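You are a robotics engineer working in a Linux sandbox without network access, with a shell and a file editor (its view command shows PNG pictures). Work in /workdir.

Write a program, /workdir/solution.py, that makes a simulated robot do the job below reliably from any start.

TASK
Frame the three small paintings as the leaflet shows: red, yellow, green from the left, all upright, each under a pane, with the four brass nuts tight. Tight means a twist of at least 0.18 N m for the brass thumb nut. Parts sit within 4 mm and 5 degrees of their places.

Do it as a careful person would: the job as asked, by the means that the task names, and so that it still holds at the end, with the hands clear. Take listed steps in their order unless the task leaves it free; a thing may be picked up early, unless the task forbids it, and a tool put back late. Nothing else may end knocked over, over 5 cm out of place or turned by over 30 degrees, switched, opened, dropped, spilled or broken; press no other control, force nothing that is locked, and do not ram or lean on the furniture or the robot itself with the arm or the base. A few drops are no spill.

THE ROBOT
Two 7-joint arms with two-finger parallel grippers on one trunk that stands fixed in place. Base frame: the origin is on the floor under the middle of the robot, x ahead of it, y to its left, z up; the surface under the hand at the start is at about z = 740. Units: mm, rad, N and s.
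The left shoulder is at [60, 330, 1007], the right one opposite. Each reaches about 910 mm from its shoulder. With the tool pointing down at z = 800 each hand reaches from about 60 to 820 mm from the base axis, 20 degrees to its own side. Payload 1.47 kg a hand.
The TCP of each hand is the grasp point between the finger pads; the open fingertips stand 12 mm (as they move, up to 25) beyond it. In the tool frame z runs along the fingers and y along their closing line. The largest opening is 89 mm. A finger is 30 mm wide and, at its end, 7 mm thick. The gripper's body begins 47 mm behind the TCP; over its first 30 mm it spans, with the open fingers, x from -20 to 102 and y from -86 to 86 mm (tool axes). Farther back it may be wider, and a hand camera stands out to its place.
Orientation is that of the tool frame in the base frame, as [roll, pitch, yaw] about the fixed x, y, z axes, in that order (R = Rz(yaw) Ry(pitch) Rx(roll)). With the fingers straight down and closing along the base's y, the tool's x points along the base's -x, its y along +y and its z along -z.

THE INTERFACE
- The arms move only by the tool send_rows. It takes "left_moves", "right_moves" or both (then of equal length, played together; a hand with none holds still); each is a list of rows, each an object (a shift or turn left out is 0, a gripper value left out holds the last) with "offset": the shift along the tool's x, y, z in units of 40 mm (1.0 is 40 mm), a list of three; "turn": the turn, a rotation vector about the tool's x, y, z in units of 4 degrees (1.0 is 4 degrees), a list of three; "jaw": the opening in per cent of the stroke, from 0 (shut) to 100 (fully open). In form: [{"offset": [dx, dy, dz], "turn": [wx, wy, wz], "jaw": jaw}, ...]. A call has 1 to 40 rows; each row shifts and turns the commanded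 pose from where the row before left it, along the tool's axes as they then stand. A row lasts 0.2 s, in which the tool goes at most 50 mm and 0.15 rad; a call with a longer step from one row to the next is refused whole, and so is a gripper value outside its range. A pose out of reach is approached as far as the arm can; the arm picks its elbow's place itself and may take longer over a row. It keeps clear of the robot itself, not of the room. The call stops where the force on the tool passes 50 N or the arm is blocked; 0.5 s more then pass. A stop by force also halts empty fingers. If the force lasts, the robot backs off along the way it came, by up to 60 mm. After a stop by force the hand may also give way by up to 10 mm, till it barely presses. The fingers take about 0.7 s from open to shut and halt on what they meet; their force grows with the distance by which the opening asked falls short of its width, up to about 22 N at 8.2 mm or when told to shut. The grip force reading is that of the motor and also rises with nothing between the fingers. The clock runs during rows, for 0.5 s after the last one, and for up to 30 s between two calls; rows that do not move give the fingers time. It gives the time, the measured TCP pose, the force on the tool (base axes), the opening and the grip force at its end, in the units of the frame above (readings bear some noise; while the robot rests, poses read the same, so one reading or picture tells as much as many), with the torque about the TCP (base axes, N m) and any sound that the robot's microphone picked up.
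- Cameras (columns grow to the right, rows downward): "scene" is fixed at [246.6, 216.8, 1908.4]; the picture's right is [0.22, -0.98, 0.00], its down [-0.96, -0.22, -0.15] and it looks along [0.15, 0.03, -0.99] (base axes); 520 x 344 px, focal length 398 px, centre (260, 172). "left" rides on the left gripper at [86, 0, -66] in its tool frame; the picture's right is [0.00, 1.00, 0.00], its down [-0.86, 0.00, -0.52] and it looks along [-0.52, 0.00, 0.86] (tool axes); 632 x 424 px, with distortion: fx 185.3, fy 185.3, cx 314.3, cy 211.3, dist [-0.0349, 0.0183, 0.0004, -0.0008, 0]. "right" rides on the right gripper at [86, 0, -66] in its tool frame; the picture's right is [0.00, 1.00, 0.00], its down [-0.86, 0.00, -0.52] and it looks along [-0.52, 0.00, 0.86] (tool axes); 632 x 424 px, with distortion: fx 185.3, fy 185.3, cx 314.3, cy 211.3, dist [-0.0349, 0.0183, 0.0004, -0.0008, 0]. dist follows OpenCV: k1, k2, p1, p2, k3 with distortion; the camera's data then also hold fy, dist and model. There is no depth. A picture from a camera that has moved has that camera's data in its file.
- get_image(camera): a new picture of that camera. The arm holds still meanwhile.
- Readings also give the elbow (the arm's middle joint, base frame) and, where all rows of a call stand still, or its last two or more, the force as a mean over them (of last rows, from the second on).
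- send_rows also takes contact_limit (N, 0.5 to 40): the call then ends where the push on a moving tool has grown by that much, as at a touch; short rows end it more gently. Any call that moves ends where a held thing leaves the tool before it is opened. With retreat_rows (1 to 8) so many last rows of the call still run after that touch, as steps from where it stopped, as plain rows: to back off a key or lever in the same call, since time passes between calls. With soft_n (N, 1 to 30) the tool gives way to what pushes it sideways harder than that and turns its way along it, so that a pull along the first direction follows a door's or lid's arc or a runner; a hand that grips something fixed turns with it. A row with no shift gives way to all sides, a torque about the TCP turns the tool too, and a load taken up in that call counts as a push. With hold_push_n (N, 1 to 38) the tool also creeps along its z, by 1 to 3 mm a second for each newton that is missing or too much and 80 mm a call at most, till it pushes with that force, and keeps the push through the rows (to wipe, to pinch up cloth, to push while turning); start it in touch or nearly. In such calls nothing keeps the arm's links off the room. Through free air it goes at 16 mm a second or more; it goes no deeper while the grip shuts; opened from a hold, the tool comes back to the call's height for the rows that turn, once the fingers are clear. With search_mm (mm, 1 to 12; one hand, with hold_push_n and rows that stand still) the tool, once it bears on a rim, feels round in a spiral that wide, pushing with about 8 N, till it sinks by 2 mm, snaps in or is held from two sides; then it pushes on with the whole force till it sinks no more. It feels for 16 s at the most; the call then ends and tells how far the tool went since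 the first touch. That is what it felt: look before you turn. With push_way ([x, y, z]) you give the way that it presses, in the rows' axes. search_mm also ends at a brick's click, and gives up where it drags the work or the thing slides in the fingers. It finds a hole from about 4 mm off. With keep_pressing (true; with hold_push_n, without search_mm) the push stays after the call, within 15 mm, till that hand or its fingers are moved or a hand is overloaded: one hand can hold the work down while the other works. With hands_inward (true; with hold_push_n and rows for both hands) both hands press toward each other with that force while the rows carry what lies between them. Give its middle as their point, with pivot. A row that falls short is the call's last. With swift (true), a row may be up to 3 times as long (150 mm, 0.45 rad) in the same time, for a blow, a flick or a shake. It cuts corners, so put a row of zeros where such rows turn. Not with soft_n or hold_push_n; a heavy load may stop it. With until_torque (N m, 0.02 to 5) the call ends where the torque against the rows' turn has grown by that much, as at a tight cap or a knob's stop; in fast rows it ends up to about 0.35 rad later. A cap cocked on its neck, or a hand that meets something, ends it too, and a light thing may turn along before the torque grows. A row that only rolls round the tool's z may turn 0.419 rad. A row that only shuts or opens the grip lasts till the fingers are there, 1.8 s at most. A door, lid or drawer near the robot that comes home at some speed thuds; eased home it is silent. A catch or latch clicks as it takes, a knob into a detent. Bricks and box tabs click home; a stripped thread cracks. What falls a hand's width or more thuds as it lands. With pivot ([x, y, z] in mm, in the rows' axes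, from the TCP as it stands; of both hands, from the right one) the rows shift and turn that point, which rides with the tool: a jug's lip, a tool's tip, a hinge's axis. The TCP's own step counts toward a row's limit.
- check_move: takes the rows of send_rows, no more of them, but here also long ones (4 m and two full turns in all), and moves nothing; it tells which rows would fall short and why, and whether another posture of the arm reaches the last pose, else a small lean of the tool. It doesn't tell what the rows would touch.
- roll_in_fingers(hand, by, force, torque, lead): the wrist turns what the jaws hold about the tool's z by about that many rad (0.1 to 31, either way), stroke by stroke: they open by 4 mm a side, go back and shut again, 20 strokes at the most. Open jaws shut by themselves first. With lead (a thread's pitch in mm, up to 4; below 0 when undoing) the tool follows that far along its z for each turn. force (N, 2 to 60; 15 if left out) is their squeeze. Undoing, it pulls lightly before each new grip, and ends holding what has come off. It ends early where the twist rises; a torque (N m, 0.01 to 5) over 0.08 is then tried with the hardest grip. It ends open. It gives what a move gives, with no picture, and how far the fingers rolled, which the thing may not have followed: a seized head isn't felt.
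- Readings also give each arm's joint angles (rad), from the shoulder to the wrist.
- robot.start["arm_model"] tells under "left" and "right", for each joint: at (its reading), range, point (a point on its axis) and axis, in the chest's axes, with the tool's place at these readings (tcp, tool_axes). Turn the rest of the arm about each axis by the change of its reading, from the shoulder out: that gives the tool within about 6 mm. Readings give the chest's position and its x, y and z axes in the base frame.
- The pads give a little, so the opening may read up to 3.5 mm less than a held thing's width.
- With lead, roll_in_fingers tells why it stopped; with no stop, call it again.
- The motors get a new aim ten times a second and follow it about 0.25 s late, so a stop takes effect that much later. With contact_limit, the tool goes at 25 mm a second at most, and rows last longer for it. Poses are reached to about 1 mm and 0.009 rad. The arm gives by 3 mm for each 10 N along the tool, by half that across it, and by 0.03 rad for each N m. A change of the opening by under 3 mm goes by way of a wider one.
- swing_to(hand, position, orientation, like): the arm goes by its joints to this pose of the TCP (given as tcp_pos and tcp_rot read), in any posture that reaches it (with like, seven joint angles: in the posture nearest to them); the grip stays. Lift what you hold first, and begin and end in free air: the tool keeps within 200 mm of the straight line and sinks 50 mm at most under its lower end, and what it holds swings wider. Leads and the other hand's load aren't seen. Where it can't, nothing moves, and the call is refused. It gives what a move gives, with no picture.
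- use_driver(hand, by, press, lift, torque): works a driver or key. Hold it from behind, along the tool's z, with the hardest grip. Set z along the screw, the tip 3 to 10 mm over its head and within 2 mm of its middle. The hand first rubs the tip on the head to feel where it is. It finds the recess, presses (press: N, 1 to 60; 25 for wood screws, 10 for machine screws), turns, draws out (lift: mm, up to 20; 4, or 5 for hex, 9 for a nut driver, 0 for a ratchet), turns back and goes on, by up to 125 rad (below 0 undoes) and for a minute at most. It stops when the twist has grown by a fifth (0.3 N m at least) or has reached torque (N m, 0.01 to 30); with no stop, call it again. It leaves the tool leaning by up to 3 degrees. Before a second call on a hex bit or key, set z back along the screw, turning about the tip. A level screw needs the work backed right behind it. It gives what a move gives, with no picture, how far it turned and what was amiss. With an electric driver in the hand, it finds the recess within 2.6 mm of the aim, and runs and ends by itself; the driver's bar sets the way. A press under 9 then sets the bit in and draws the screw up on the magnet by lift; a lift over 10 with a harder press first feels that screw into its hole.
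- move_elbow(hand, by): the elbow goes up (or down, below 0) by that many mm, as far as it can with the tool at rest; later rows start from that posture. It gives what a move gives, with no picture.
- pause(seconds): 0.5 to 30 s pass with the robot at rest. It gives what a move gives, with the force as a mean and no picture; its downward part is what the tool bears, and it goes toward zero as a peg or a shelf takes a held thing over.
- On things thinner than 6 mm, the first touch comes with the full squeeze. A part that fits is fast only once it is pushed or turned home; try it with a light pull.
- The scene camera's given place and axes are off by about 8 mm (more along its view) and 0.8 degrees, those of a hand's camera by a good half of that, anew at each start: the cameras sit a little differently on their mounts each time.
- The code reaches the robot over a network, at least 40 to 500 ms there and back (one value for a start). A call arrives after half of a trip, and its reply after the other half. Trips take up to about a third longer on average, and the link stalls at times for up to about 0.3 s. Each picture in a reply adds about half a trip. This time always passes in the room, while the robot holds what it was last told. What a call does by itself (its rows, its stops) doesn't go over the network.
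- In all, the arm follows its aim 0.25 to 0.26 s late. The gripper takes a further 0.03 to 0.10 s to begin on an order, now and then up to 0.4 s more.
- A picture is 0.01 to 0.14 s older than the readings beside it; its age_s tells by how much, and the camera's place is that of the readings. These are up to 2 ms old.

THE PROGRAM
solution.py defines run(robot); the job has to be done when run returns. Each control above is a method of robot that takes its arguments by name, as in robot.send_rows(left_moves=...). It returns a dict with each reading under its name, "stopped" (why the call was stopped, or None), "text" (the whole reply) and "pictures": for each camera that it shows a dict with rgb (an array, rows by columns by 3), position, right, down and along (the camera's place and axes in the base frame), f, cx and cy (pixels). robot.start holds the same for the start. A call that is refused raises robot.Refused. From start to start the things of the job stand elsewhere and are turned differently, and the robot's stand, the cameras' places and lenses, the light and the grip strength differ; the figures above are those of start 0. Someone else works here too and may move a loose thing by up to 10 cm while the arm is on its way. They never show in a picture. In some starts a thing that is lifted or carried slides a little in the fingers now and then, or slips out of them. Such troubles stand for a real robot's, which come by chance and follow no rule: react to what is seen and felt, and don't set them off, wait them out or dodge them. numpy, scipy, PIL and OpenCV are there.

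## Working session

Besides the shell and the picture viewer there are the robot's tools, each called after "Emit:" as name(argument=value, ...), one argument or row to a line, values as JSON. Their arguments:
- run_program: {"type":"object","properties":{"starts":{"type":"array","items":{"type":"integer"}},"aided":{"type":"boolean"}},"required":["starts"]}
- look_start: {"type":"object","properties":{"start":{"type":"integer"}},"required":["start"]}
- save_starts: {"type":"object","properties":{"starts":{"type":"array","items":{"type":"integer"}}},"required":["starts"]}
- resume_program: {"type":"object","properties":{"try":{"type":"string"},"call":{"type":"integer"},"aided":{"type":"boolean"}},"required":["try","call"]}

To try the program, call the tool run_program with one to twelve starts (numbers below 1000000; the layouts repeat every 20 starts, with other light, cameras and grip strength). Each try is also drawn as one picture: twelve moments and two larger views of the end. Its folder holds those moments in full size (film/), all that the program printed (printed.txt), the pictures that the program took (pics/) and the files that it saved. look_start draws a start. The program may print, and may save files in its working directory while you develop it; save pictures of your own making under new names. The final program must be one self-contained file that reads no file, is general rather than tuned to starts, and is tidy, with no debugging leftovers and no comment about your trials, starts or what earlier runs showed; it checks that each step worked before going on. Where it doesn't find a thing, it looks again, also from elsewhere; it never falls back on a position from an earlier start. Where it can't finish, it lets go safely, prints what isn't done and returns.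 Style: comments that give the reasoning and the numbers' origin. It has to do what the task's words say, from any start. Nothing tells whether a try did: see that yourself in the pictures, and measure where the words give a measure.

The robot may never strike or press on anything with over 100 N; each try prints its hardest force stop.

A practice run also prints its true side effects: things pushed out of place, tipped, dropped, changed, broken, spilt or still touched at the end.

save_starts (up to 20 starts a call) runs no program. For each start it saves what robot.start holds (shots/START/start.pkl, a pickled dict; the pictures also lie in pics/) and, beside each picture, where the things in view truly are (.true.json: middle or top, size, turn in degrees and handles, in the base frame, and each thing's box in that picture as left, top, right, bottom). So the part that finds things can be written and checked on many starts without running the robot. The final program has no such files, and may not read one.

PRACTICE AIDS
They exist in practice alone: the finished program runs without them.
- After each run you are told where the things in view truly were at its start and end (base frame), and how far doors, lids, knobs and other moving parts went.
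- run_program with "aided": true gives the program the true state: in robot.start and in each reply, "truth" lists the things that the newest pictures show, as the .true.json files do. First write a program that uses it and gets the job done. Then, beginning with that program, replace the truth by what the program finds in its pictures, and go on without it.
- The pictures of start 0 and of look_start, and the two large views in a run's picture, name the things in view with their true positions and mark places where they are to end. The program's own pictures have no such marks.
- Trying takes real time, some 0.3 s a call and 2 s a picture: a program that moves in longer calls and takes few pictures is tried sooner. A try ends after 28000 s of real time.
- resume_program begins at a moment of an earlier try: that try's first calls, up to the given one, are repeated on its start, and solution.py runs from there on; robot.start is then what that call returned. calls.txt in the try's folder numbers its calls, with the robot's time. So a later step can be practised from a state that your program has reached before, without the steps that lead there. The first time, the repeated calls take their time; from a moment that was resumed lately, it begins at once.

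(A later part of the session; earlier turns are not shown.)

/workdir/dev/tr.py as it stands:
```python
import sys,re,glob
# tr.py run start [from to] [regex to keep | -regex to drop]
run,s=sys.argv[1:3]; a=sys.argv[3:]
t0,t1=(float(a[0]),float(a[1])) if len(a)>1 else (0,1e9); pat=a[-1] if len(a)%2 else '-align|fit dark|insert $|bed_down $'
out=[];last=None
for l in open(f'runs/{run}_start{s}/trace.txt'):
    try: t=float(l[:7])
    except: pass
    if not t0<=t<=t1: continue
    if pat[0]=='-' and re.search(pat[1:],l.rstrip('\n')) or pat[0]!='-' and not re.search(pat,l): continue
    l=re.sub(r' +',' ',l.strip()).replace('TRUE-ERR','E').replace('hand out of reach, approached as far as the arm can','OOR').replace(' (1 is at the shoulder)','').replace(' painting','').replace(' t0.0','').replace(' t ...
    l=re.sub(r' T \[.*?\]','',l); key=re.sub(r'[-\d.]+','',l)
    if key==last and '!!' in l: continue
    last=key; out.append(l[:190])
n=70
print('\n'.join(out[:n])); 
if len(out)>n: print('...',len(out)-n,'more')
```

Emit:
run_program(
  starts=[25,39,35,36,23,26,29,30,31,34,37,38],
  aided=true,
)

```text
start 25: the program ran to its end; ended at 446 s after 211 calls; force stops 0; side effects: none; picture: runs/023_start25/film.png
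truly, at the start (base frame, mm): frame back middle [561.0, 125.0, 765.0], turned -32.0 degrees; red painting middle [585.0, -175.0, 757.0], turned -90.0 degrees; acrylic pane middle [690.0, -88.0, 756.0], turned -90.0 degrees; yellow painting middle [585.0, -262.0, 757.0], turned -90.0 degrees; acrylic pane middle [690.0, -175.0, 756.0], turned -90.0 degrees; green painting middle [585.0, -88.0, 757.0], turned -90.0 degrees; acrylic pane middle [690.0, -262.0, 756.0], turned -90.0 degrees; window mount middle [574.0, 399.0, 756.0], turned -3.0 degrees; short frame rail middle [507.0, -120.0, 757.0], turned -90.0 degrees; long frame rail middle [579.0, 506.0, 761.0], turned -3.0 degrees; short frame rail middle [455.0, -120.0, 757.0], turned -90.0 degrees; long frame rail middle [577.0, 600.0, 756.0], turned 162.0 degrees; brass thumb nut middle [507.0, -230.0, 753.0], turned 90.0 degrees; brass thumb nut middle [490.0, -367.0, 747.0], turned -99.0 degrees; brass thumb nut middle [455.0, -230.0, 753.0], turned 90.0 degrees; brass thumb nut middle [390.0, -316.0, 747.0], turned 90.0 degrees
truly, at the end (base frame, mm): frame back middle [561.0, 125.0, 765.0], turned -32.0 degrees; red painting middle [492.0, 168.0, 757.0], turned -32.0 degrees; acrylic pane middle [690.0, -88.0, 756.0], turned -90.0 degrees; yellow painting middle [574.0, -96.0, 763.0], turned 12.0 degrees; acrylic pane middle [690.0, -175.0, 756.0], turned -90.0 degrees; green painting middle [585.0, -88.0, 757.0], turned -90.0 degrees; acrylic pane middle [690.0, -262.0, 756.0], turned -90.0 degrees; window mount middle [574.0, 399.0, 756.0], turned -3.0 degrees; short frame rail middle [507.0, -120.0, 757.0], turned -90.0 degrees; long frame rail middle [579.0, 506.0, 761.0], turned -3.0 degrees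; short frame rail middle [455.0, -120.0, 757.0], turned -90.0 degrees; long frame rail middle [577.0, 600.0, 756.0], turned 162.0 degrees; brass thumb nut middle [507.0, -230.0, 753.0], turned 90.0 degrees; brass thumb nut middle [490.0, -367.0, 747.0], turned -99.0 degrees; brass thumb nut middle [455.0, -230.0, 753.0], turned 90.0 degrees; brass thumb nut middle [390.0, -316.0, 747.0], turned 90.0 degrees
MODE edge
Trying again: the red painting has moved.
Trying again: the yellow painting slipped out of the right hand.
Trying again: a yellow painting was not where it had been.
Stopped: list.remove(x): x not in list. Not done: yellow painting, green painting, pane, pane, pane, window mount, short rail, short rail, long rail, long rail, nut, nut, nut, nut.
 446.3 END real 700 s

start 39: the program ran to its end; ended at 834 s after 444 calls; force stops 0; side effects: none; picture: runs/023_start39/film.png
truly, at the start (base frame, mm): frame back middle [624.0, 141.0, 765.0], turned -96.0 degrees; red painting middle [535.0, -175.0, 757.0], turned -90.0 degrees; acrylic pane middle [640.0, -88.0, 756.0], turned -90.0 degrees; yellow painting middle [535.0, -262.0, 757.0], turned -90.0 degrees; acrylic pane middle [640.0, -175.0, 756.0], turned -90.0 degrees; green painting middle [535.0, -88.0, 757.0], turned -90.0 degrees; acrylic pane middle [640.0, -262.0, 756.0], turned -90.0 degrees; window mount middle [535.0, 403.0, 756.0], turned 0.0 degrees; short frame rail middle [397.0, 71.0, 747.0], turned 121.0 degrees; long frame rail middle [535.0, 510.0, 761.0], turned 0.0 degrees; short frame rail middle [399.0, -92.0, 757.0], turned -177.0 degrees; long frame rail middle [546.0, 641.0, 753.0], turned 28.0 degrees; brass thumb nut middle [457.0, -230.0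, 753.0], turned 90.0 degrees; brass thumb nut middle [380.0, -359.0, 747.0], turned 135.0 degrees; brass thumb nut middle [340.0, -227.0, 747.0], turned -77.0 degrees; brass thumb nut middle [404.0, -300.0, 753.0], turned 128.0 degrees
truly, at the end (base frame, mm): frame back middle [624.0, 141.0, 765.0], turned -96.0 degrees; red painting middle [632.0, 223.0, 757.0], turned -96.0 degrees; acrylic pane middle [632.0, 222.0, 762.0], turned -97.0 degrees; yellow painting middle [624.0, 141.0, 757.0], turned -96.0 degrees; acrylic pane middle [624.0, 142.0, 762.0], turned -96.0 degrees; green painting middle [615.0, 60.0, 757.0], turned -96.0 degrees; acrylic pane middle [615.0, 59.0, 762.0], turned -96.0 degrees; window mount middle [535.0, 403.0, 756.0], turned 0.0 degrees; short frame rail middle [397.0, 71.0, 747.0], turned 121.0 degrees; long frame rail middle [535.0, 510.0, 761.0], turned 0.0 degrees; short frame rail middle [399.0, -92.0, 757.0], turned -177.0 degrees; long frame rail middle [546.0, 641.0, 753.0], turned 28.0 degrees; brass thumb nut middle [457.0, -230.0, 753.0], turned 90.0 degrees; brass thumb nut middle [380.0, -359.0, 747.0], turned 135.0 degrees; brass thumb nut middle [340.0, -227.0, 747.0], turned -77.0 degrees; brass thumb nut middle [404.0, -300.0, 753.0], turned 128.0 degrees
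MODE edge
The three paintings are framed and the four nuts are tight.
 834.0 END real 1188 s

start 35: the program ran to its end; ended at 2355 s after 878 calls; force stops 0; side effects: none; picture: runs/023_start35/film.png
truly, at the start (base frame, mm): frame back middle [572.0, 240.0, 765.0], turned -91.0 degrees; red painting middle [635.0, -75.0, 757.0], turned -90.0 degrees; acrylic pane middle [740.0, 12.0, 756.0], turned -90.0 degrees; yellow painting middle [635.0, -162.0, 757.0], turned -90.0 degrees; acrylic pane middle [740.0, -75.0, 756.0], turned -90.0 degrees; green painting middle [635.0, 12.0, 757.0], turned -90.0 degrees; acrylic pane middle [740.0, -162.0, 756.0], turned -90.0 degrees; window mount middle [627.0, 505.0, 756.0], turned 1.0 degrees; short frame rail middle [557.0, -20.0, 757.0], turned -90.0 degrees; long frame rail middle [625.0, 612.0, 761.0], turned 1.0 degrees; short frame rail middle [457.0, 95.0, 752.0], turned 93.0 degrees; long frame rail middle [713.0, 686.0, 759.0], turned -7.0 degrees; brass thumb nut middle [557.0, -130.0, 753.0], turned 90.0 degrees; brass thumb nut middle [596.0, -226.0, 750.0], turned -146.0 degrees; brass thumb nut middle [443.0, -90.0, 747.0], turned 77.0 degrees; brass thumb nut middle [661.0, -284.0, 747.0], turned -45.0 degrees
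truly, at the end (base frame, mm): frame back middle [570.0, 240.0, 765.0], turned -92.0 degrees; red painting middle [572.0, 322.0, 757.0], turned -92.0 degrees; acrylic pane middle [570.0, 240.0, 762.0], turned -92.0 degrees; yellow painting middle [570.0, 241.0, 757.0], turned -92.0 degrees; acrylic pane middle [573.0, 323.0, 762.0], turned -91.0 degrees; green painting middle [569.0, 159.0, 757.0], turned -92.0 degrees; acrylic pane middle [568.0, 159.0, 762.0], turned -91.0 degrees; window mount middle [570.0, 241.0, 767.0], turned -92.0 degrees; short frame rail middle [575.0, 373.0, 776.0], turned -2.0 degrees; long frame rail middle [511.0, 242.0, 776.0], turned 88.0 degrees; short frame rail middle [567.0, 107.0, 776.0], turned 178.0 degrees; long frame rail middle [631.0, 238.0, 776.0], turned -92.0 degrees; brass thumb nut middle [634.0, 372.0, 789.0], turned -172.0 degrees; brass thumb nut middle [506.0, 109.0, 789.0], turned -169.0 degrees; brass thumb nut middle [514.0, 375.0, 789.0], turned 85.0 degrees; brass thumb nut middle [626.0, 106.0, 789.0], turned -35.0 degrees
MODE full
Trying again: the green painting slipped out of the left hand.
Trying again: the green painting slipped out of the left hand.
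Trying again: the green painting slipped out of the left hand.
Trying again: the pane slipped out of the right hand.
Trying again: the pane slipped out of the left hand.
The three paintings are framed and the four nuts are tight.
2354.3 END real 3419 s

start 36: the program ran to its end; ended at 2245 s after 767 calls; force stops 0; side effects: none; picture: runs/023_start36/film.png
truly, at the start (base frame, mm): frame back middle [454.0, 109.0, 765.0], turned -179.0 degrees; red painting middle [423.0, -141.0, 757.0], turned -88.0 degrees; acrylic pane middle [524.0, -50.0, 756.0], turned -88.0 degrees; yellow painting middle [425.0, -228.0, 757.0], turned -88.0 degrees; acrylic pane middle [527.0, -137.0, 756.0], turned -88.0 degrees; green painting middle [420.0, -54.0, 757.0], turned -88.0 degrees; acrylic pane middle [530.0, -224.0, 756.0], turned -88.0 degrees; window mount middle [416.0, 401.0, 756.0], turned -2.0 degrees; short frame rail middle [343.0, -89.0, 757.0], turned -88.0 degrees; long frame rail middle [469.0, 643.0, 747.0], turned -178.0 degrees; short frame rail middle [318.0, -369.0, 747.0], turned -166.0 degrees; long frame rail middle [422.0, 560.0, 761.0], turned -2.0 degrees; brass thumb nut middle [346.0, -199.0, 753.0], turned 92.0 degrees; brass thumb nut middle [348.0, -251.0, 753.0], turned 92.0 degrees; brass thumb nut middle [294.0, -200.0, 753.0], turned 92.0 degrees; brass thumb nut middle [255.0, -305.0, 747.0], turned -85.0 degrees
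truly, at the end (base frame, mm): frame back middle [453.0, 112.0, 765.0], turned -180.0 degrees; red painting middle [535.0, 112.0, 757.0], turned -180.0 degrees; acrylic pane middle [372.0, 110.0, 762.0], turned -179.0 degrees; yellow painting middle [454.0, 112.0, 757.0], turned -180.0 degrees; acrylic pane middle [536.0, 112.0, 762.0], turned -179.0 degrees; green painting middle [372.0, 110.0, 757.0], turned -180.0 degrees; acrylic pane middle [453.0, 112.0, 762.0], turned 1.0 degrees; window mount middle [454.0, 112.0, 767.0], turned -179.0 degrees; short frame rail middle [587.0, 113.0, 776.0], turned -90.0 degrees; long frame rail middle [453.0, 172.0, 776.0], turned -180.0 degrees; short frame rail middle [319.0, 111.0, 776.0], turned -89.0 degrees; long frame rail middle [453.0, 52.0, 776.0], turned 0.0 degrees; brass thumb nut middle [586.0, 53.0, 789.0], turned 83.0 degrees; brass thumb nut middle [585.0, 173.0, 789.0], turned 84.0 degrees; brass thumb nut middle [320.0, 51.0, 789.0], turned 68.0 degrees; brass thumb nut middle [319.0, 171.0, 789.0], turned 83.0 degrees
MODE full
Trying again: the red painting slipped out of the left hand.
Trying again: the fingers got no hold on the red painting.
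Trying again: the yellow painting slipped out of the left hand.
Trying again: the nut slipped out of the left hand.
The three paintings are framed and the four nuts are tight.
2245.1 END real 3419 s

start 23: the program ran to its end; ended at 290 s after 139 calls; force stops 0; side effects: study green on the floor; picture: runs/023_start23/film.png
truly, at the start (base frame, mm): frame back middle [587.0, 112.0, 765.0], turned 16.0 degrees; red painting middle [635.0, -175.0, 757.0], turned -90.0 degrees; acrylic pane middle [740.0, -88.0, 756.0], turned -90.0 degrees; yellow painting middle [635.0, -262.0, 757.0], turned -90.0 degrees; acrylic pane middle [740.0, -175.0, 756.0], turned -90.0 degrees; green painting middle [635.0, -88.0, 757.0], turned -90.0 degrees; acrylic pane middle [740.0, -262.0, 756.0], turned -90.0 degrees; window mount middle [632.0, 405.0, 756.0], turned -3.0 degrees; short frame rail middle [557.0, -120.0, 757.0], turned -90.0 degrees; long frame rail middle [637.0, 512.0, 761.0], turned -3.0 degrees; short frame rail middle [481.0, -82.0, 757.0], turned 86.0 degrees; long frame rail middle [649.0, 627.0, 753.0], turned -17.0 degrees; brass thumb nut middle [557.0, -230.0, 753.0], turned 90.0 degrees; brass thumb nut middle [673.0, -397.0, 747.0], turned 94.0 degrees; brass thumb nut middle [457.0, -264.0, 747.0], turned -25.0 degrees; brass thumb nut middle [529.0, -295.0, 753.0], turned -155.0 degrees
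truly, at the end (base frame, mm): frame back middle [587.0, 112.0, 765.0], turned 16.0 degrees; red painting middle [635.0, -175.0, 757.0], turned -90.0 degrees; acrylic pane middle [740.0, -88.0, 756.0], turned -90.0 degrees; yellow painting middle [635.0, -262.0, 757.0], turned -90.0 degrees; acrylic pane middle [740.0, -175.0, 756.0], turned -90.0 degrees; acrylic pane middle [740.0, -262.0, 756.0], turned -90.0 degrees; window mount middle [632.0, 405.0, 756.0], turned -3.0 degrees; short frame rail middle [557.0, -120.0, 757.0], turned -90.0 degrees; long frame rail middle [637.0, 512.0, 761.0], turned -3.0 degrees; short frame rail middle [481.0, -82.0, 757.0], turned 86.0 degrees; long frame rail middle [649.0, 627.0, 753.0], turned -17.0 degrees; brass thumb nut middle [557.0, -230.0, 753.0], turned 90.0 degrees; brass thumb nut middle [457.0, -264.0, 747.0], turned -25.0 degrees; brass thumb nut middle [529.0, -295.0, 753.0], turned -155.0 degrees; mount and rail board middle [634.0, 457.0, 747.0], turned -93.0 degrees
MODE edge
Trying again: the right hand fell short of where it was sent.
Trying again: the right hand fell short of where it was sent.
Trying again: the right hand fell short of where it was sent.
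Trying again: the right hand fell short of where it was sent.
Trying again: the right hand fell short of where it was sent.
Trying again: the right hand fell short of where it was sent.
Trying again: the right hand fell short of where it was sent.
Stopped: the right hand fell short of where it was sent. Not done: red painting, yellow painting, green painting, pane, pane, pane, window mount, short rail, short rail, long rail, long rail, nut, nut, nut, nut.
The hands are not clear of the work: the right hand fell short of where it was sent.
 289.5 END real 465 s

start 26: the program ran to its end; ended at 1772 s after 736 calls; force stops 0; side effects: none; picture: runs/023_start26/film.png
truly, at the start (base frame, mm): frame back middle [546.0, 94.0, 765.0], turned 176.0 degrees; red painting middle [585.0, -175.0, 757.0], turned -90.0 degrees; acrylic pane middle [690.0, -88.0, 756.0], turned -90.0 degrees; yellow painting middle [585.0, -262.0, 757.0], turned -90.0 degrees; acrylic pane middle [690.0, -175.0, 756.0], turned -90.0 degrees; green painting middle [585.0, -88.0, 757.0], turned -90.0 degrees; acrylic pane middle [690.0, -262.0, 756.0], turned -90.0 degrees; window mount middle [568.0, 399.0, 756.0], turned 3.0 degrees; short frame rail middle [455.0, -130.0, 757.0], turned -76.0 degrees; long frame rail middle [567.0, 652.0, 747.0], turned 22.0 degrees; short frame rail middle [538.0, -365.0, 752.0], turned 136.0 degrees; long frame rail middle [649.0, 543.0, 760.0], turned 1.0 degrees; brass thumb nut middle [507.0, -230.0, 753.0], turned 90.0 degrees; brass thumb nut middle [507.0, -282.0, 753.0], turned 90.0 degrees; brass thumb nut middle [455.0, -230.0, 753.0], turned 90.0 degrees; brass thumb nut middle [455.0, -282.0, 753.0], turned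 90.0 degrees
truly, at the end (base frame, mm): frame back middle [544.0, 96.0, 765.0], turned 176.0 degrees; red painting middle [462.0, 102.0, 757.0], turned -4.0 degrees; acrylic pane middle [463.0, 102.0, 762.0], turned -4.0 degrees; yellow painting middle [544.0, 96.0, 757.0], turned -4.0 degrees; acrylic pane middle [545.0, 97.0, 762.0], turned -4.0 degrees; green painting middle [626.0, 92.0, 757.0], turned -4.0 degrees; acrylic pane middle [627.0, 91.0, 762.0], turned -4.0 degrees; window mount middle [545.0, 96.0, 767.0], turned -4.0 degrees; short frame rail middle [412.0, 105.0, 776.0], turned -94.0 degrees; long frame rail middle [548.0, 156.0, 776.0], turned -4.0 degrees; short frame rail middle [678.0, 87.0, 776.0], turned -94.0 degrees; long frame rail middle [541.0, 36.0, 776.0], turned -4.0 degrees; brass thumb nut middle [416.0, 165.0, 789.0], turned 164.0 degrees; brass thumb nut middle [408.0, 45.0, 789.0], turned 125.0 degrees; brass thumb nut middle [673.0, 28.0, 789.0], turned 96.0 degrees; brass thumb nut middle [681.0, 148.0, 789.0], turned 101.0 degrees
MODE full
Trying again: the green painting slipped out of the left hand.
Trying again: the nut slipped out of the right hand.
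The three paintings are framed and the four nuts are tight.
1771.9 END real 2743 s

start 29: the program ran to its end; ended at 1002 s after 505 calls; force stops 0; side effects: none; picture: runs/023_start29/film.png
truly, at the start (base frame, mm): frame back middle [541.0, 183.0, 765.0], turned -91.0 degrees; red painting middle [485.0, -125.0, 757.0], turned -90.0 degrees; acrylic pane middle [590.0, -38.0, 756.0], turned -90.0 degrees; yellow painting middle [485.0, -212.0, 757.0], turned -90.0 degrees; acrylic pane middle [590.0, -125.0, 756.0], turned -90.0 degrees; green painting middle [485.0, -38.0, 757.0], turned -90.0 degrees; acrylic pane middle [590.0, -212.0, 756.0], turned -90.0 degrees; window mount middle [483.0, 452.0, 756.0], turned -1.0 degrees; short frame rail middle [407.0, -70.0, 757.0], turned -90.0 degrees; long frame rail middle [484.0, 559.0, 761.0], turned -1.0 degrees; short frame rail middle [326.0, 115.0, 747.0], turned 72.0 degrees; long frame rail middle [448.0, 671.0, 754.0], turned 27.0 degrees; brass thumb nut middle [370.0, -189.0, 753.0], turned -13.0 degrees; brass thumb nut middle [407.0, -252.0, 753.0], turned -61.0 degrees; brass thumb nut middle [309.0, -184.0, 750.0], turned -162.0 degrees; brass thumb nut middle [307.0, -306.0, 747.0], turned -142.0 degrees
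truly, at the end (base frame, mm): frame back middle [541.0, 183.0, 765.0], turned -91.0 degrees; red painting middle [542.0, 265.0, 757.0], turned -91.0 degrees; acrylic pane middle [542.0, 264.0, 762.0], turned -91.0 degrees; yellow painting middle [541.0, 182.0, 757.0], turned -92.0 degrees; acrylic pane middle [541.0, 182.0, 762.0], turned -92.0 degrees; green painting middle [540.0, 100.0, 757.0], turned -91.0 degrees; acrylic pane middle [539.0, 100.0, 762.0], turned 89.0 degrees; window mount middle [483.0, 452.0, 756.0], turned -1.0 degrees; short frame rail middle [407.0, -70.0, 757.0], turned -90.0 degrees; long frame rail middle [484.0, 559.0, 761.0], turned -1.0 degrees; short frame rail middle [326.0, 115.0, 747.0], turned 72.0 degrees; long frame rail middle [448.0, 671.0, 754.0], turned 27.0 degrees; brass thumb nut middle [370.0, -189.0, 753.0], turned -13.0 degrees; brass thumb nut middle [407.0, -252.0, 753.0], turned -61.0 degrees; brass thumb nut middle [309.0, -184.0, 750.0], turned -161.0 degrees; brass thumb nut middle [307.0, -306.0, 747.0], turned -142.0 degrees
MODE edge
Trying again: the fingers got no hold on the pane.
The three paintings are framed and the four nuts are tight.
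1001.6 END real 1395 s

start 30: the program ran to its end; ended at 1971 s after 821 calls; force stops 0; side effects: study yellow on the floor; picture: runs/023_start30/film.png
truly, at the start (base frame, mm): frame back middle [656.0, 113.0, 765.0], turned -4.0 degrees; red painting middle [635.0, -275.0, 757.0], turned -90.0 degrees; acrylic pane middle [740.0, -188.0, 756.0], turned -90.0 degrees; yellow painting middle [635.0, -362.0, 757.0], turned -90.0 degrees; acrylic pane middle [740.0, -275.0, 756.0], turned -90.0 degrees; green painting middle [635.0, -188.0, 757.0], turned -90.0 degrees; acrylic pane middle [740.0, -362.0, 756.0], turned -90.0 degrees; window mount middle [635.0, 303.0, 756.0], turned 0.0 degrees; short frame rail middle [546.0, -434.0, 747.0], turned -1.0 degrees; long frame rail middle [473.0, 109.0, 752.0], turned 90.0 degrees; short frame rail middle [672.0, -99.0, 753.0], turned 150.0 degrees; long frame rail middle [635.0, 462.0, 761.0], turned 0.0 degrees; brass thumb nut middle [557.0, -330.0, 753.0], turned 90.0 degrees; brass thumb nut middle [557.0, -382.0, 753.0], turned 90.0 degrees; brass thumb nut middle [505.0, -330.0, 753.0], turned 90.0 degrees; brass thumb nut middle [442.0, -336.0, 747.0], turned -57.0 degrees
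truly, at the end (base frame, mm): frame back middle [578.0, 132.0, 765.0], turned -5.0 degrees; red painting middle [497.0, 138.0, 757.0], turned -5.0 degrees; acrylic pane middle [740.0, -188.0, 756.0], turned -90.0 degrees; acrylic pane middle [740.0, -275.0, 756.0], turned -90.0 degrees; green painting middle [635.0, -188.0, 757.0], turned -90.0 degrees; acrylic pane middle [740.0, -362.0, 756.0], turned -90.0 degrees; window mount middle [635.0, 303.0, 756.0], turned 0.0 degrees; short frame rail middle [546.0, -434.0, 747.0], turned -1.0 degrees; long frame rail middle [585.0, -505.0, 747.0], turned 0.0 degrees; short frame rail middle [672.0, -99.0, 753.0], turned 150.0 degrees; long frame rail middle [635.0, 462.0, 761.0], turned 0.0 degrees; brass thumb nut middle [557.0, -330.0, 753.0], turned 90.0 degrees; brass thumb nut middle [557.0, -382.0, 753.0], turned 90.0 degrees; brass thumb nut middle [505.0, -330.0, 753.0], turned 90.0 degrees; brass thumb nut middle [442.0, -336.0, 747.0], turned -57.0 degrees; mount and rail board middle [635.0, 355.0, 747.0], turned -90.0 degrees
MODE edge
Trying again: no yellow painting is to be found.
Trying again: no yellow painting is to be found.
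Trying again: no yellow painting is to be found.
Trying again: no yellow painting is to be found.
Trying again: no yellow painting is to be found.
Trying again: no yellow painting is to be found.
Trying again: no yellow painting is to be found.
Stopped: no yellow painting is to be found. Not done: yellow painting, green painting, pane, pane, pane, window mount, short rail, short rail, long rail, long rail, nut, nut, nut, nut.
1970.4 END real 2656 s

start 31: the program ran to its end; ended at 478 s after 241 calls; force stops 0; side effects: study green on the floor; picture: runs/023_start31/film.png
truly, at the start (base frame, mm): frame back middle [635.0, 176.0, 765.0], turned -4.0 degrees; red painting middle [643.0, -168.0, 757.0], turned -92.0 degrees; acrylic pane middle [750.0, -84.0, 756.0], turned -92.0 degrees; yellow painting middle [640.0, -255.0, 757.0], turned -92.0 degrees; acrylic pane middle [747.0, -171.0, 756.0], turned -92.0 degrees; green painting middle [645.0, -81.0, 757.0], turned -92.0 degrees; acrylic pane middle [745.0, -258.0, 756.0], turned -92.0 degrees; window mount middle [643.0, 395.0, 756.0], turned 4.0 degrees; short frame rail middle [564.0, -74.0, 757.0], turned 93.0 degrees; long frame rail middle [683.0, 609.0, 747.0], turned -174.0 degrees; short frame rail middle [460.0, -111.0, 747.0], turned 87.0 degrees; long frame rail middle [633.0, 554.0, 761.0], turned 4.0 degrees; brass thumb nut middle [563.0, -221.0, 753.0], turned 88.0 degrees; brass thumb nut middle [652.0, -382.0, 747.0], turned -5.0 degrees; brass thumb nut middle [464.0, -236.0, 750.0], turned 161.0 degrees; brass thumb nut middle [535.0, -369.0, 747.0], turned -51.0 degrees
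truly, at the end (base frame, mm): frame back middle [599.0, 185.0, 765.0], turned -4.0 degrees; red painting middle [518.0, 190.0, 757.0], turned -4.0 degrees; acrylic pane middle [750.0, -84.0, 756.0], turned -92.0 degrees; yellow painting middle [640.0, -255.0, 757.0], turned -92.0 degrees; acrylic pane middle [747.0, -171.0, 756.0], turned -92.0 degrees; green painting middle [241.0, 225.0, 3.0], turned 163.0 degrees; acrylic pane middle [745.0, -258.0, 756.0], turned -92.0 degrees; window mount middle [643.0, 395.0, 756.0], turned 4.0 degrees; short frame rail middle [564.0, -74.0, 757.0], turned 93.0 degrees; long frame rail middle [683.0, 609.0, 747.0], turned -174.0 degrees; short frame rail middle [460.0, -111.0, 747.0], turned 87.0 degrees; long frame rail middle [633.0, 554.0, 761.0], turned 4.0 degrees; brass thumb nut middle [563.0, -221.0, 753.0], turned 88.0 degrees; brass thumb nut middle [652.0, -382.0, 747.0], turned -5.0 degrees; brass thumb nut middle [464.0, -236.0, 750.0], turned 161.0 degrees; brass thumb nut middle [535.0, -369.0, 747.0], turned -51.0 degrees
MODE edge
Trying again: the right hand fell short of where it was sent.
Trying again: the right hand fell short of where it was sent.
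Trying again: the right hand fell short of where it was sent.
Trying again: the right hand fell short of where it was sent.
Trying again: the right hand fell short of where it was sent.
Trying again: the right hand fell short of where it was sent.
Trying again: the right hand fell short of where it was sent.
Stopped: the right hand fell short of where it was sent. Not done: yellow painting, green painting, pane, pane, pane, window mount, short rail, short rail, long rail, long rail, nut, nut, nut, nut.
The hands are not clear of the work: the right hand fell short of where it was sent.
 477.7 END real 721 s

start 34: the program ran to its end; ended at 1046 s after 558 calls; force stops 0; side effects: none; picture: runs/023_start34/film.png
truly, at the start (base frame, mm): frame back middle [539.0, 140.0, 765.0], turned 101.0 degrees; red painting middle [485.0, -175.0, 757.0], turned -90.0 degrees; acrylic pane middle [590.0, -88.0, 756.0], turned -90.0 degrees; yellow painting middle [485.0, -262.0, 757.0], turned -90.0 degrees; acrylic pane middle [590.0, -175.0, 756.0], turned -90.0 degrees; green painting middle [485.0, -88.0, 757.0], turned -90.0 degrees; acrylic pane middle [590.0, -262.0, 756.0], turned -90.0 degrees; window mount middle [492.0, 405.0, 756.0], turned 0.0 degrees; short frame rail middle [492.0, -344.0, 747.0], turned -178.0 degrees; long frame rail middle [492.0, 512.0, 761.0], turned 0.0 degrees; short frame rail middle [355.0, -120.0, 757.0], turned -90.0 degrees; long frame rail middle [555.0, 575.0, 760.0], turned -6.0 degrees; brass thumb nut middle [414.0, -195.0, 753.0], turned 5.0 degrees; brass thumb nut middle [407.0, -282.0, 753.0], turned 90.0 degrees; brass thumb nut middle [355.0, -230.0, 753.0], turned 90.0 degrees; brass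 thumb nut middle [357.0, -358.0, 747.0], turned -17.0 degrees
truly, at the end (base frame, mm): frame back middle [539.0, 141.0, 765.0], turned 101.0 degrees; red painting middle [522.0, 222.0, 757.0], turned -79.0 degrees; acrylic pane middle [522.0, 221.0, 762.0], turned 102.0 degrees; yellow painting middle [539.0, 141.0, 757.0], turned -79.0 degrees; acrylic pane middle [539.0, 142.0, 762.0], turned -78.0 degrees; green painting middle [556.0, 61.0, 757.0], turned -79.0 degrees; acrylic pane middle [555.0, 61.0, 762.0], turned -78.0 degrees; window mount middle [492.0, 405.0, 756.0], turned 0.0 degrees; short frame rail middle [492.0, -344.0, 747.0], turned -178.0 degrees; long frame rail middle [492.0, 512.0, 761.0], turned 0.0 degrees; short frame rail middle [355.0, -120.0, 757.0], turned -90.0 degrees; long frame rail middle [555.0, 575.0, 760.0], turned -6.0 degrees; brass thumb nut middle [414.0, -195.0, 753.0], turned 5.0 degrees; brass thumb nut middle [407.0, -282.0, 753.0], turned 90.0 degrees; brass thumb nut middle [355.0, -230.0, 753.0], turned 90.0 degrees; brass thumb nut middle [357.0, -358.0, 747.0], turned -17.0 degrees
MODE edge
The three paintings are framed and the four nuts are tight.
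1045.5 END real 1458 s

start 37: the program ran to its end; ended at 944 s after 474 calls; force stops 0; side effects: none; picture: runs/023_start37/film.png
truly, at the start (base frame, mm): frame back middle [439.0, 204.0, 765.0], turned -174.0 degrees; red painting middle [434.0, -157.0, 757.0], turned -88.0 degrees; acrylic pane middle [536.0, -66.0, 756.0], turned -88.0 degrees; yellow painting middle [437.0, -244.0, 757.0], turned -88.0 degrees; acrylic pane middle [539.0, -153.0, 756.0], turned -88.0 degrees; green painting middle [431.0, -70.0, 757.0], turned -88.0 degrees; acrylic pane middle [542.0, -240.0, 756.0], turned -88.0 degrees; window mount middle [435.0, 403.0, 756.0], turned 0.0 degrees; short frame rail middle [354.0, -104.0, 757.0], turned -88.0 degrees; long frame rail middle [435.0, 510.0, 761.0], turned 0.0 degrees; short frame rail middle [377.0, 24.0, 747.0], turned 176.0 degrees; long frame rail middle [465.0, 641.0, 747.0], turned -9.0 degrees; brass thumb nut middle [358.0, -214.0, 753.0], turned 92.0 degrees; brass thumb nut middle [459.0, -343.0, 747.0], turned 30.0 degrees; brass thumb nut middle [313.0, -205.0, 753.0], turned -79.0 degrees; brass thumb nut middle [372.0, -391.0, 747.0], turned 61.0 degrees
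truly, at the end (base frame, mm): frame back middle [439.0, 203.0, 765.0], turned -174.0 degrees; red painting middle [520.0, 212.0, 757.0], turned -174.0 degrees; acrylic pane middle [357.0, 194.0, 762.0], turned 7.0 degrees; yellow painting middle [440.0, 203.0, 757.0], turned -174.0 degrees; acrylic pane middle [521.0, 212.0, 762.0], turned -173.0 degrees; green painting middle [357.0, 194.0, 757.0], turned -174.0 degrees; acrylic pane middle [439.0, 204.0, 762.0], turned 6.0 degrees; window mount middle [435.0, 403.0, 756.0], turned 0.0 degrees; short frame rail middle [354.0, -104.0, 757.0], turned -88.0 degrees; long frame rail middle [435.0, 510.0, 761.0], turned 0.0 degrees; short frame rail middle [377.0, 24.0, 747.0], turned 176.0 degrees; long frame rail middle [465.0, 641.0, 747.0], turned -9.0 degrees; brass thumb nut middle [358.0, -214.0, 753.0], turned 92.0 degrees; brass thumb nut middle [459.0, -343.0, 747.0], turned 30.0 degrees; brass thumb nut middle [313.0, -205.0, 753.0], turned -79.0 degrees; brass thumb nut middle [372.0, -391.0, 747.0], turned 61.0 degrees
MODE edge
The three paintings are framed and the four nuts are tight.
 943.6 END real 1338 s

start 38: the program ran to its end; ended at 2098 s after 812 calls; force stops 1, the hardest at 50 N; side effects: none; picture: runs/023_start38/film.png
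truly, at the start (base frame, mm): frame back middle [571.0, 127.0, 765.0], turned -91.0 degrees; red painting middle [535.0, -175.0, 757.0], turned -90.0 degrees; acrylic pane middle [640.0, -88.0, 756.0], turned -90.0 degrees; yellow painting middle [535.0, -262.0, 757.0], turned -90.0 degrees; acrylic pane middle [640.0, -175.0, 756.0], turned -90.0 degrees; green painting middle [535.0, -88.0, 757.0], turned -90.0 degrees; acrylic pane middle [640.0, -262.0, 756.0], turned -90.0 degrees; window mount middle [527.0, 393.0, 756.0], turned -1.0 degrees; short frame rail middle [400.0, -331.0, 755.0], turned -92.0 degrees; long frame rail middle [491.0, 619.0, 747.0], turned -179.0 degrees; short frame rail middle [397.0, 156.0, 747.0], turned -39.0 degrees; long frame rail middle [531.0, 552.0, 761.0], turned -1.0 degrees; brass thumb nut middle [457.0, -230.0, 753.0], turned 90.0 degrees; brass thumb nut middle [458.0, -295.0, 753.0], turned 37.0 degrees; brass thumb nut middle [405.0, -230.0, 753.0], turned 90.0 degrees; brass thumb nut middle [345.0, -361.0, 747.0], turned 114.0 degrees
truly, at the end (base frame, mm): frame back middle [569.0, 126.0, 765.0], turned -91.0 degrees; red painting middle [570.0, 208.0, 757.0], turned -91.0 degrees; acrylic pane middle [570.0, 208.0, 762.0], turned -91.0 degrees; yellow painting middle [568.0, 127.0, 757.0], turned -91.0 degrees; acrylic pane middle [568.0, 127.0, 762.0], turned -91.0 degrees; green painting middle [568.0, 44.0, 757.0], turned -91.0 degrees; acrylic pane middle [568.0, 44.0, 762.0], turned -91.0 degrees; window mount middle [570.0, 126.0, 767.0], turned -91.0 degrees; short frame rail middle [567.0, -7.0, 776.0], turned 179.0 degrees; long frame rail middle [509.0, 128.0, 776.0], turned 89.0 degrees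; short frame rail middle [572.0, 259.0, 776.0], turned -1.0 degrees; long frame rail middle [629.0, 124.0, 776.0], turned -91.0 degrees; brass thumb nut middle [511.0, 260.0, 789.0], turned -160.0 degrees; brass thumb nut middle [506.0, -6.0, 789.0], turned 13.0 degrees; brass thumb nut middle [631.0, 258.0, 789.0], turned -167.0 degrees; brass thumb nut middle [626.0, -8.0, 789.0], turned -157.0 degrees
MODE full
Trying again: the pane slipped out of the right hand.
Trying again: the pane slipped out of the left hand.
Trying again: the fingers got no hold on the pane.
Trying again: the fingers got no hold on the pane.
Trying again: the pane slipped out of the left hand.
Trying again: the pane slipped out of the left hand.
Trying again: the pane slipped out of the right hand.
Trying again: the fingers got no hold on the pane.
The three paintings are framed and the four nuts are tight.
2097.9 END real 3277 s
```

```bash
cd /workdir; python dev/tr.py 023 23 80 200 | cut -c1-200 | head -30; echo ----31; python dev/tr.py 023 31 270 400 | cut -c1-200 | head -30; echo ---30;  python dev/tr.py 023 30 0 3000 'EDGE|pick|NOT' | cut -c1-200 | head -8
```

```text
95.7 measure # [13, 14] (634.7 -87.5 754.2 y-90.0 t0.1) sup 1.00 n 144 E [-0.3 0.5 0.2] yaw -0.0
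95.7 pick right cost 0.0 grip (0.0 0.0 24.8 y-90.0) goal (418.1 104.8 802.1 y-87.2) RELAY j 52
99.5 fit print # [15] sup 1.00 n 72 moved [-0.07 0.01 0.02] [ 0.28 0.09 -0.07]
105.1 feel -> left -0.5 of 5.9 tips 758.1 part F [-2.0, 0.2, -0.5]
106.2 jaw -> 57: w 56.8 f 0 tips 756.3 F [-0.4, -0.3, -0.5]
110.0 jaw -> 0: w 51.8 f 27 tips 755.6 F [-0.5, 0.5, 0.5]
111.4 EDGE (164.27091692803893, -38.59858077950508, 62)
117.6 !! right None ['heard: thud'] [0.86, 0.478, 0.023, 1.822, -0.012, 0.848, 0.841] (417.9 104.0 825.0 y-177.3 t0.5)
117.6 jaw -> 64: w 63.9 f 0 tips 804.1 F [-0.3, 0.5, -0.2]
118.9 frame_shift -> [-20. 0. 0.] blocking ['green']
118.9 inspect left green (418.9 103.5 748.0 y-87.3)
125.0 untwist left [0.204, -0.593, -0.77, 2.381, -0.426, 1.244, -0.323]
131.8 untwist left [-0.271, -0.297, 0.737, 2.506, 0.269, 0.873, 0.318]
135.2 measure* # [16, 17] (421.9 113.1 749.6 y24.5 t68.2) sup 0.24 n 23 E [-310.5 39.8 747.8] yaw 143.5
135.2 inspect -> NOT FOUND
135.2 search green
148.8 untwist right [0.232, -0.588, -0.806, 2.384, -0.442, 1.218, -0.328]
154.3 untwist right [-0.37, 0.017, 1.082, 2.21, -0.019, 0.923, 0.728]
157.7 untwist -> 1.08
161.2 untwist left [0.054, -0.543, -0.653, 2.398, -0.346, 1.213, -0.401]
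166.4 untwist left [-0.11, 0.503, 0.518, 1.625, -0.272, 1.087, 0.482]
179.1 untwist right [0.077, 0.667, 0.56, 1.405, -0.363, 1.178, 0.679]
185.9 untwist left [-0.134, -0.478, -0.497, 2.398, -0.241, 1.18, -0.485]
194.5 untwist right [-0.077, -0.476, -0.555, 2.395, -0.267, 1.171, -0.475]
198.7 untwist right [-0.326, -0.367, 0.595, 2.543, 0.258, 0.922, 0.079]
----31
275.8 feel -> left 5.6 of 19.0 tips 759.4 part F [-0.8, 0.4, 0.9] stop
275.8 touch -> 19.1
275.8 inspect right green (648.0 -82.0 751.0 y-90.8)
280.9 untwist right [-0.11, -0.464, -0.517, 2.388, -0.244, 1.175, -0.483]
288.0 untwist right [-0.049, 0.524, 0.473, 1.616, -0.262, 1.065, 0.513]
291.2 measure # [27, 28] (644.3 -81.2 753.4 y-91.7 t1.4) sup 0.79 n 114 E [-0.8 -0.3 -0.6] yaw 0.3
291.2 pick right cost 0.0 grip (0.0 0.0 24.8 y-90.0) goal (442.2 201.0 802.3 y-15.6) RELAY j 52
295.4 fit print # [29] sup 1.00 n 72 moved [-0.14 -0.18 -0.33] [-0.64 -0.3 0.04]
299.2 feel -> left 1.3 of 6.5 tips 758.5 part F [0.5, -0.2, -0.2]
300.4 jaw -> 57: w 56.8 f 0 tips 756.9 F [-0.5, 0.0, 0.4]
304.5 jaw -> 0: w 52.1 f 25 tips 754.5 F [-0.1, -0.2, 1.0]
305.8 EDGE (-154.90031989116662, 4.592223095863211, 62)
313.1 !! right None ['heard: thud, thud'] [0.724, 0.805, 0.328, 1.316, -0.267, 1.059, -0.209] (442.7 201.5 827.1 y-105.7 t0.3)
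313.1 jaw -> 64: w 64.1 f 0 tips 806.4 F [-0.2, 0.0, 0.0]
314.4 fill ===== green [82. 0. 14.]
314.4 inspect left green (442.7 201.4 748.0 y-15.7)
327.6 measure* # [30, 31] (441.9 201.6 746.7 y-3.5 t51.9) sup 0.15 n 22 E [198.5 -23.1 745.5] yaw -166.5 tilt 180
327.6 inspect -> NOT FOUND
327.6 search green
357.9 untwist right [0.213, 0.009, 0.492, 2.224, -0.003, 0.913, 0.709]
360.6 untwist -> 0.492
369.8 untwist left [0.194, -0.216, -0.709, 2.417, -0.183, 0.901, -0.396]
---30
109.0 pick right cost 0.0 grip (0.0 0.0 24.8 y-90.0) goal (631.0 37.8 802.1 y-177.4) RELAY j 52
126.3 EDGE (-19.589205645620538, -76.81657513341558, 62)
174.4 pick right cost 1.6 grip (0.0 4.6 19.3 y90.0 t27.1) goal (546.0 -20.0 748.1 y90.0 t7.1) RELAY j 52.0
243.8 pick right cost 3.0 grip (-50.0 0.0 29.1 y0.0) goal (586.0 -504.0 740.0 y180.0) RELAY j 24
338.4 pick left cost 0.0 grip (0.0 0.0 24.8 y90.0) goal (496.8 139.4 754.1 y-4.7) seat j 52
395.5 pick right cost 0.0 grip (0.0 0.0 24.8 y-90.0) goal (413.4 128.0 802.1 y71.5) RELAY j 52
411.2 EDGE (-164.17694717329573, -18.094459268158268, 62)
443.3 inspect -> NOT FOUND
```

```bash
cd /workdir && python dev/tr.py 023 25 140 450 '-align|fit dark|insert $|bed_down $|untwist|jaw|feel|track' | cut -c1-180 | head -60; echo ---38; python dev/tr.py 023 38 0 3000 '!!|TROUBLE|INJECT' | cut -c1-230
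```

```text
151.6 fit print # [18] sup 0.99 n 71 moved [ 0.23 0.01 -0.26] [-0.28 -0. -0.18]
159.7 set_down (456.0 30.0 748.9 y60.0 t15.2)
175.7 set_down -> [0.621, 0.723, 0.199, 1.552, -0.23, 1.229, -0.136]
175.7 inspect left red (455.4 30.1 748.0 y59.9)
191.1 measure* # [19, 20] (455.0 29.3 739.9 y59.7 t0.7) sup 1.00 n 144 E [-0. -0.7 -0.1] yaw -0.3
191.1 measure* # [19, 20] (472.1 22.5 788.1 y-29.8 t2.8) sup 0.48 n 69 E [17.2 -7.5 48.1] yaw -89.8
191.1 measure* # [19, 20] (455.0 29.3 739.9 y59.7 t0.7) sup 1.00 n 144 E [-0. -0.7 -0.1] yaw -0.3
191.1 pick left cost 0.1 grip (0.0 0.0 24.8 y90.0) goal (491.3 167.7 754.1 y-31.8) seat j 52
205.8 fit print # [21] sup 0.04 n 3 moved [0. 0.86 0.02] [ 0.03 0. -0.01]
205.8 TROUBLE the red has moved
205.8 fill ===== red [-82. 0. 14.]
205.8 inspect left red (455.0 29.3 739.9 y59.7 t0.7)
212.3 measure* # [22, 23] (425.5 37.0 740.1 y59.5 t0.8) sup 1.00 n 144 E [-0.5 0. 0.1] yaw 0.5
212.3 measure* # [22, 23] (440.2 27.2 768.5 y156.7 t64.1) sup 0.47 n 45 E [16.3 -8.1 26.8] yaw 97.7
212.3 measure* # [22, 23] (445.1 30.0 722.6 y-126.4 t50.9) sup 0.53 n 48 E [ 17. -6. -18.5] yaw 174.6
225.3 measure* # [22, 23, 24, 25] (425.6 37.1 740.0 y59.6 t0.8) sup 0.98 n 281 E [-0.4 0.2 0. ] yaw 0.6
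225.3 measure* # [22, 23, 24, 25] (440.5 32.5 772.2 y-33.2 t50.6) sup 0.32 n 70 E [13.7 -6.6 31.1] yaw -92.2
225.3 measure* # [22, 23, 24, 25] (425.6 37.1 740.0 y59.6 t0.8) sup 0.98 n 281 E [-0.4 0.2 0. ] yaw 0.6
225.3 pick right cost 0.7 grip (0.0 20.0 24.8 y-90.0) goal (491.3 167.7 754.1 y-31.8) seat j 52
254.3 fit print # [26] sup 1.00 n 72 moved [ 0.03 0.03 -0.13] [ 0.86 -0.04 -0.13]
272.5 held # 27 sup 1.00 n 26 moved [-0.2 0.14 -0.21] [ 0.12 -0.47 -0.19]
272.5 sight -> (468.4 129.6 811.4 y-31.9 t0.3) E [ 0.4 -0.4 0.4] yaw 0.1 elbow [200.3, -145.3, 1198.8]
290.5 touch -> 19.4
290.5 inspect right yellow (585.0 -262.0 751.0 y-90.8)
299.8 measure # [28, 29] (585.0 -262.0 754.3 y-89.9 t0.2) sup 1.00 n 144 E [-0. -0. 0.3] yaw 0.1
299.8 pick right cost 0.0 grip (0.0 0.0 24.8 y-90.0) goal (587.1 2.5 802.1 y70.1) RELAY j 52
303.4 fit print # [30] sup 1.00 n 72 moved [-0.03 0.45 0.05] [ 0.14 -0.06 -0.09]
312.5 EDGE (86.27373168609432, -89.90209950840136, 62)
317.7 !! right stopped in row 16 (right hand): the held thing left the tool; the commanded pose is now the measured one [] [0.141, 0.539, 0.344, 1.737, -0.222, 0.901, -1.297] (587.
317.7 inspect right yellow (587.4 -84.3 748.0 y17.3)
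321.0 measure* # [31, 32] (581.6 -82.8 761.8 y94.5 t51.0) sup 0.38 n 54 E [ 9.8 13.7 0.7] yaw 82.5
321.0 inspect -> NOT FOUND
321.0 search yellow
407.5 inspect right yellow (560.0 -132.0 748.0 y-50.2)
415.8 measure* # [48, 49] (562.9 -136.8 748.7 y-42.8 t52.8) sup 0.35 n 39 E [-13.2 -42. -12.5] yaw -54.8
415.8 inspect -> NOT FOUND
415.8 inspect right yellow (576.0 -96.0 766.0 y14.5)
428.5 measure* # [50, 51] (573.8 -96.3 760.0 y11.9 t0.7) sup 1.00 n 144 E [-0.2 -0.3 0. ] yaw -0.1
428.5 inspect right yellow (587.4 -84.3 748.0 y17.3)
437.0 measure* # [52, 53] (581.2 -102.7 742.7 y3.0 t69.7) sup 0.46 n 33 E [ 9.8 -5.7 -19.3] yaw -9.0
437.0 inspect -> NOT FOUND
446.3 END real 700 s
---38
278.4 INJECT DROP row 0
280.9 TROUBLE the pane slipped out of the right hand
364.2 INJECT DROP row 1
367.0 TROUBLE the pane slipped out of the left hand
439.2 !! left stopped in row 1 (left hand): the force on the tool passed its limit at 50 N (the readings are from after the stop); the commanded pose is now the measured one [] [0.757, 1.112
441.8 TROUBLE the fingers got no hold on the pane
483.7 TROUBLE the fingers got no hold on the pane
583.2 !! left stopped in row 2 (left hand): the held thing left the tool; the commanded pose is now the measured one [] [0.426, 0.415, -0.047, 1.892, 0.024, 0.841, 0.351] (566.9 125.4 834.0 
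583.2 TROUBLE the pane slipped out of the left hand
622.2 INJECT DROP row 0
624.7 TROUBLE the pane slipped out of the left hand
789.9 !! right stopped in row 2 (right hand): the held thing left the tool; the commanded pose is now the measured one [] [0.349, 0.731, 0.384, 1.44, -0.284, 1.03, 0.806] (569.7 45.3 832.2 y
789.9 TROUBLE the pane slipped out of the right hand
832.6 TROUBLE the fingers got no hold on the pane
```

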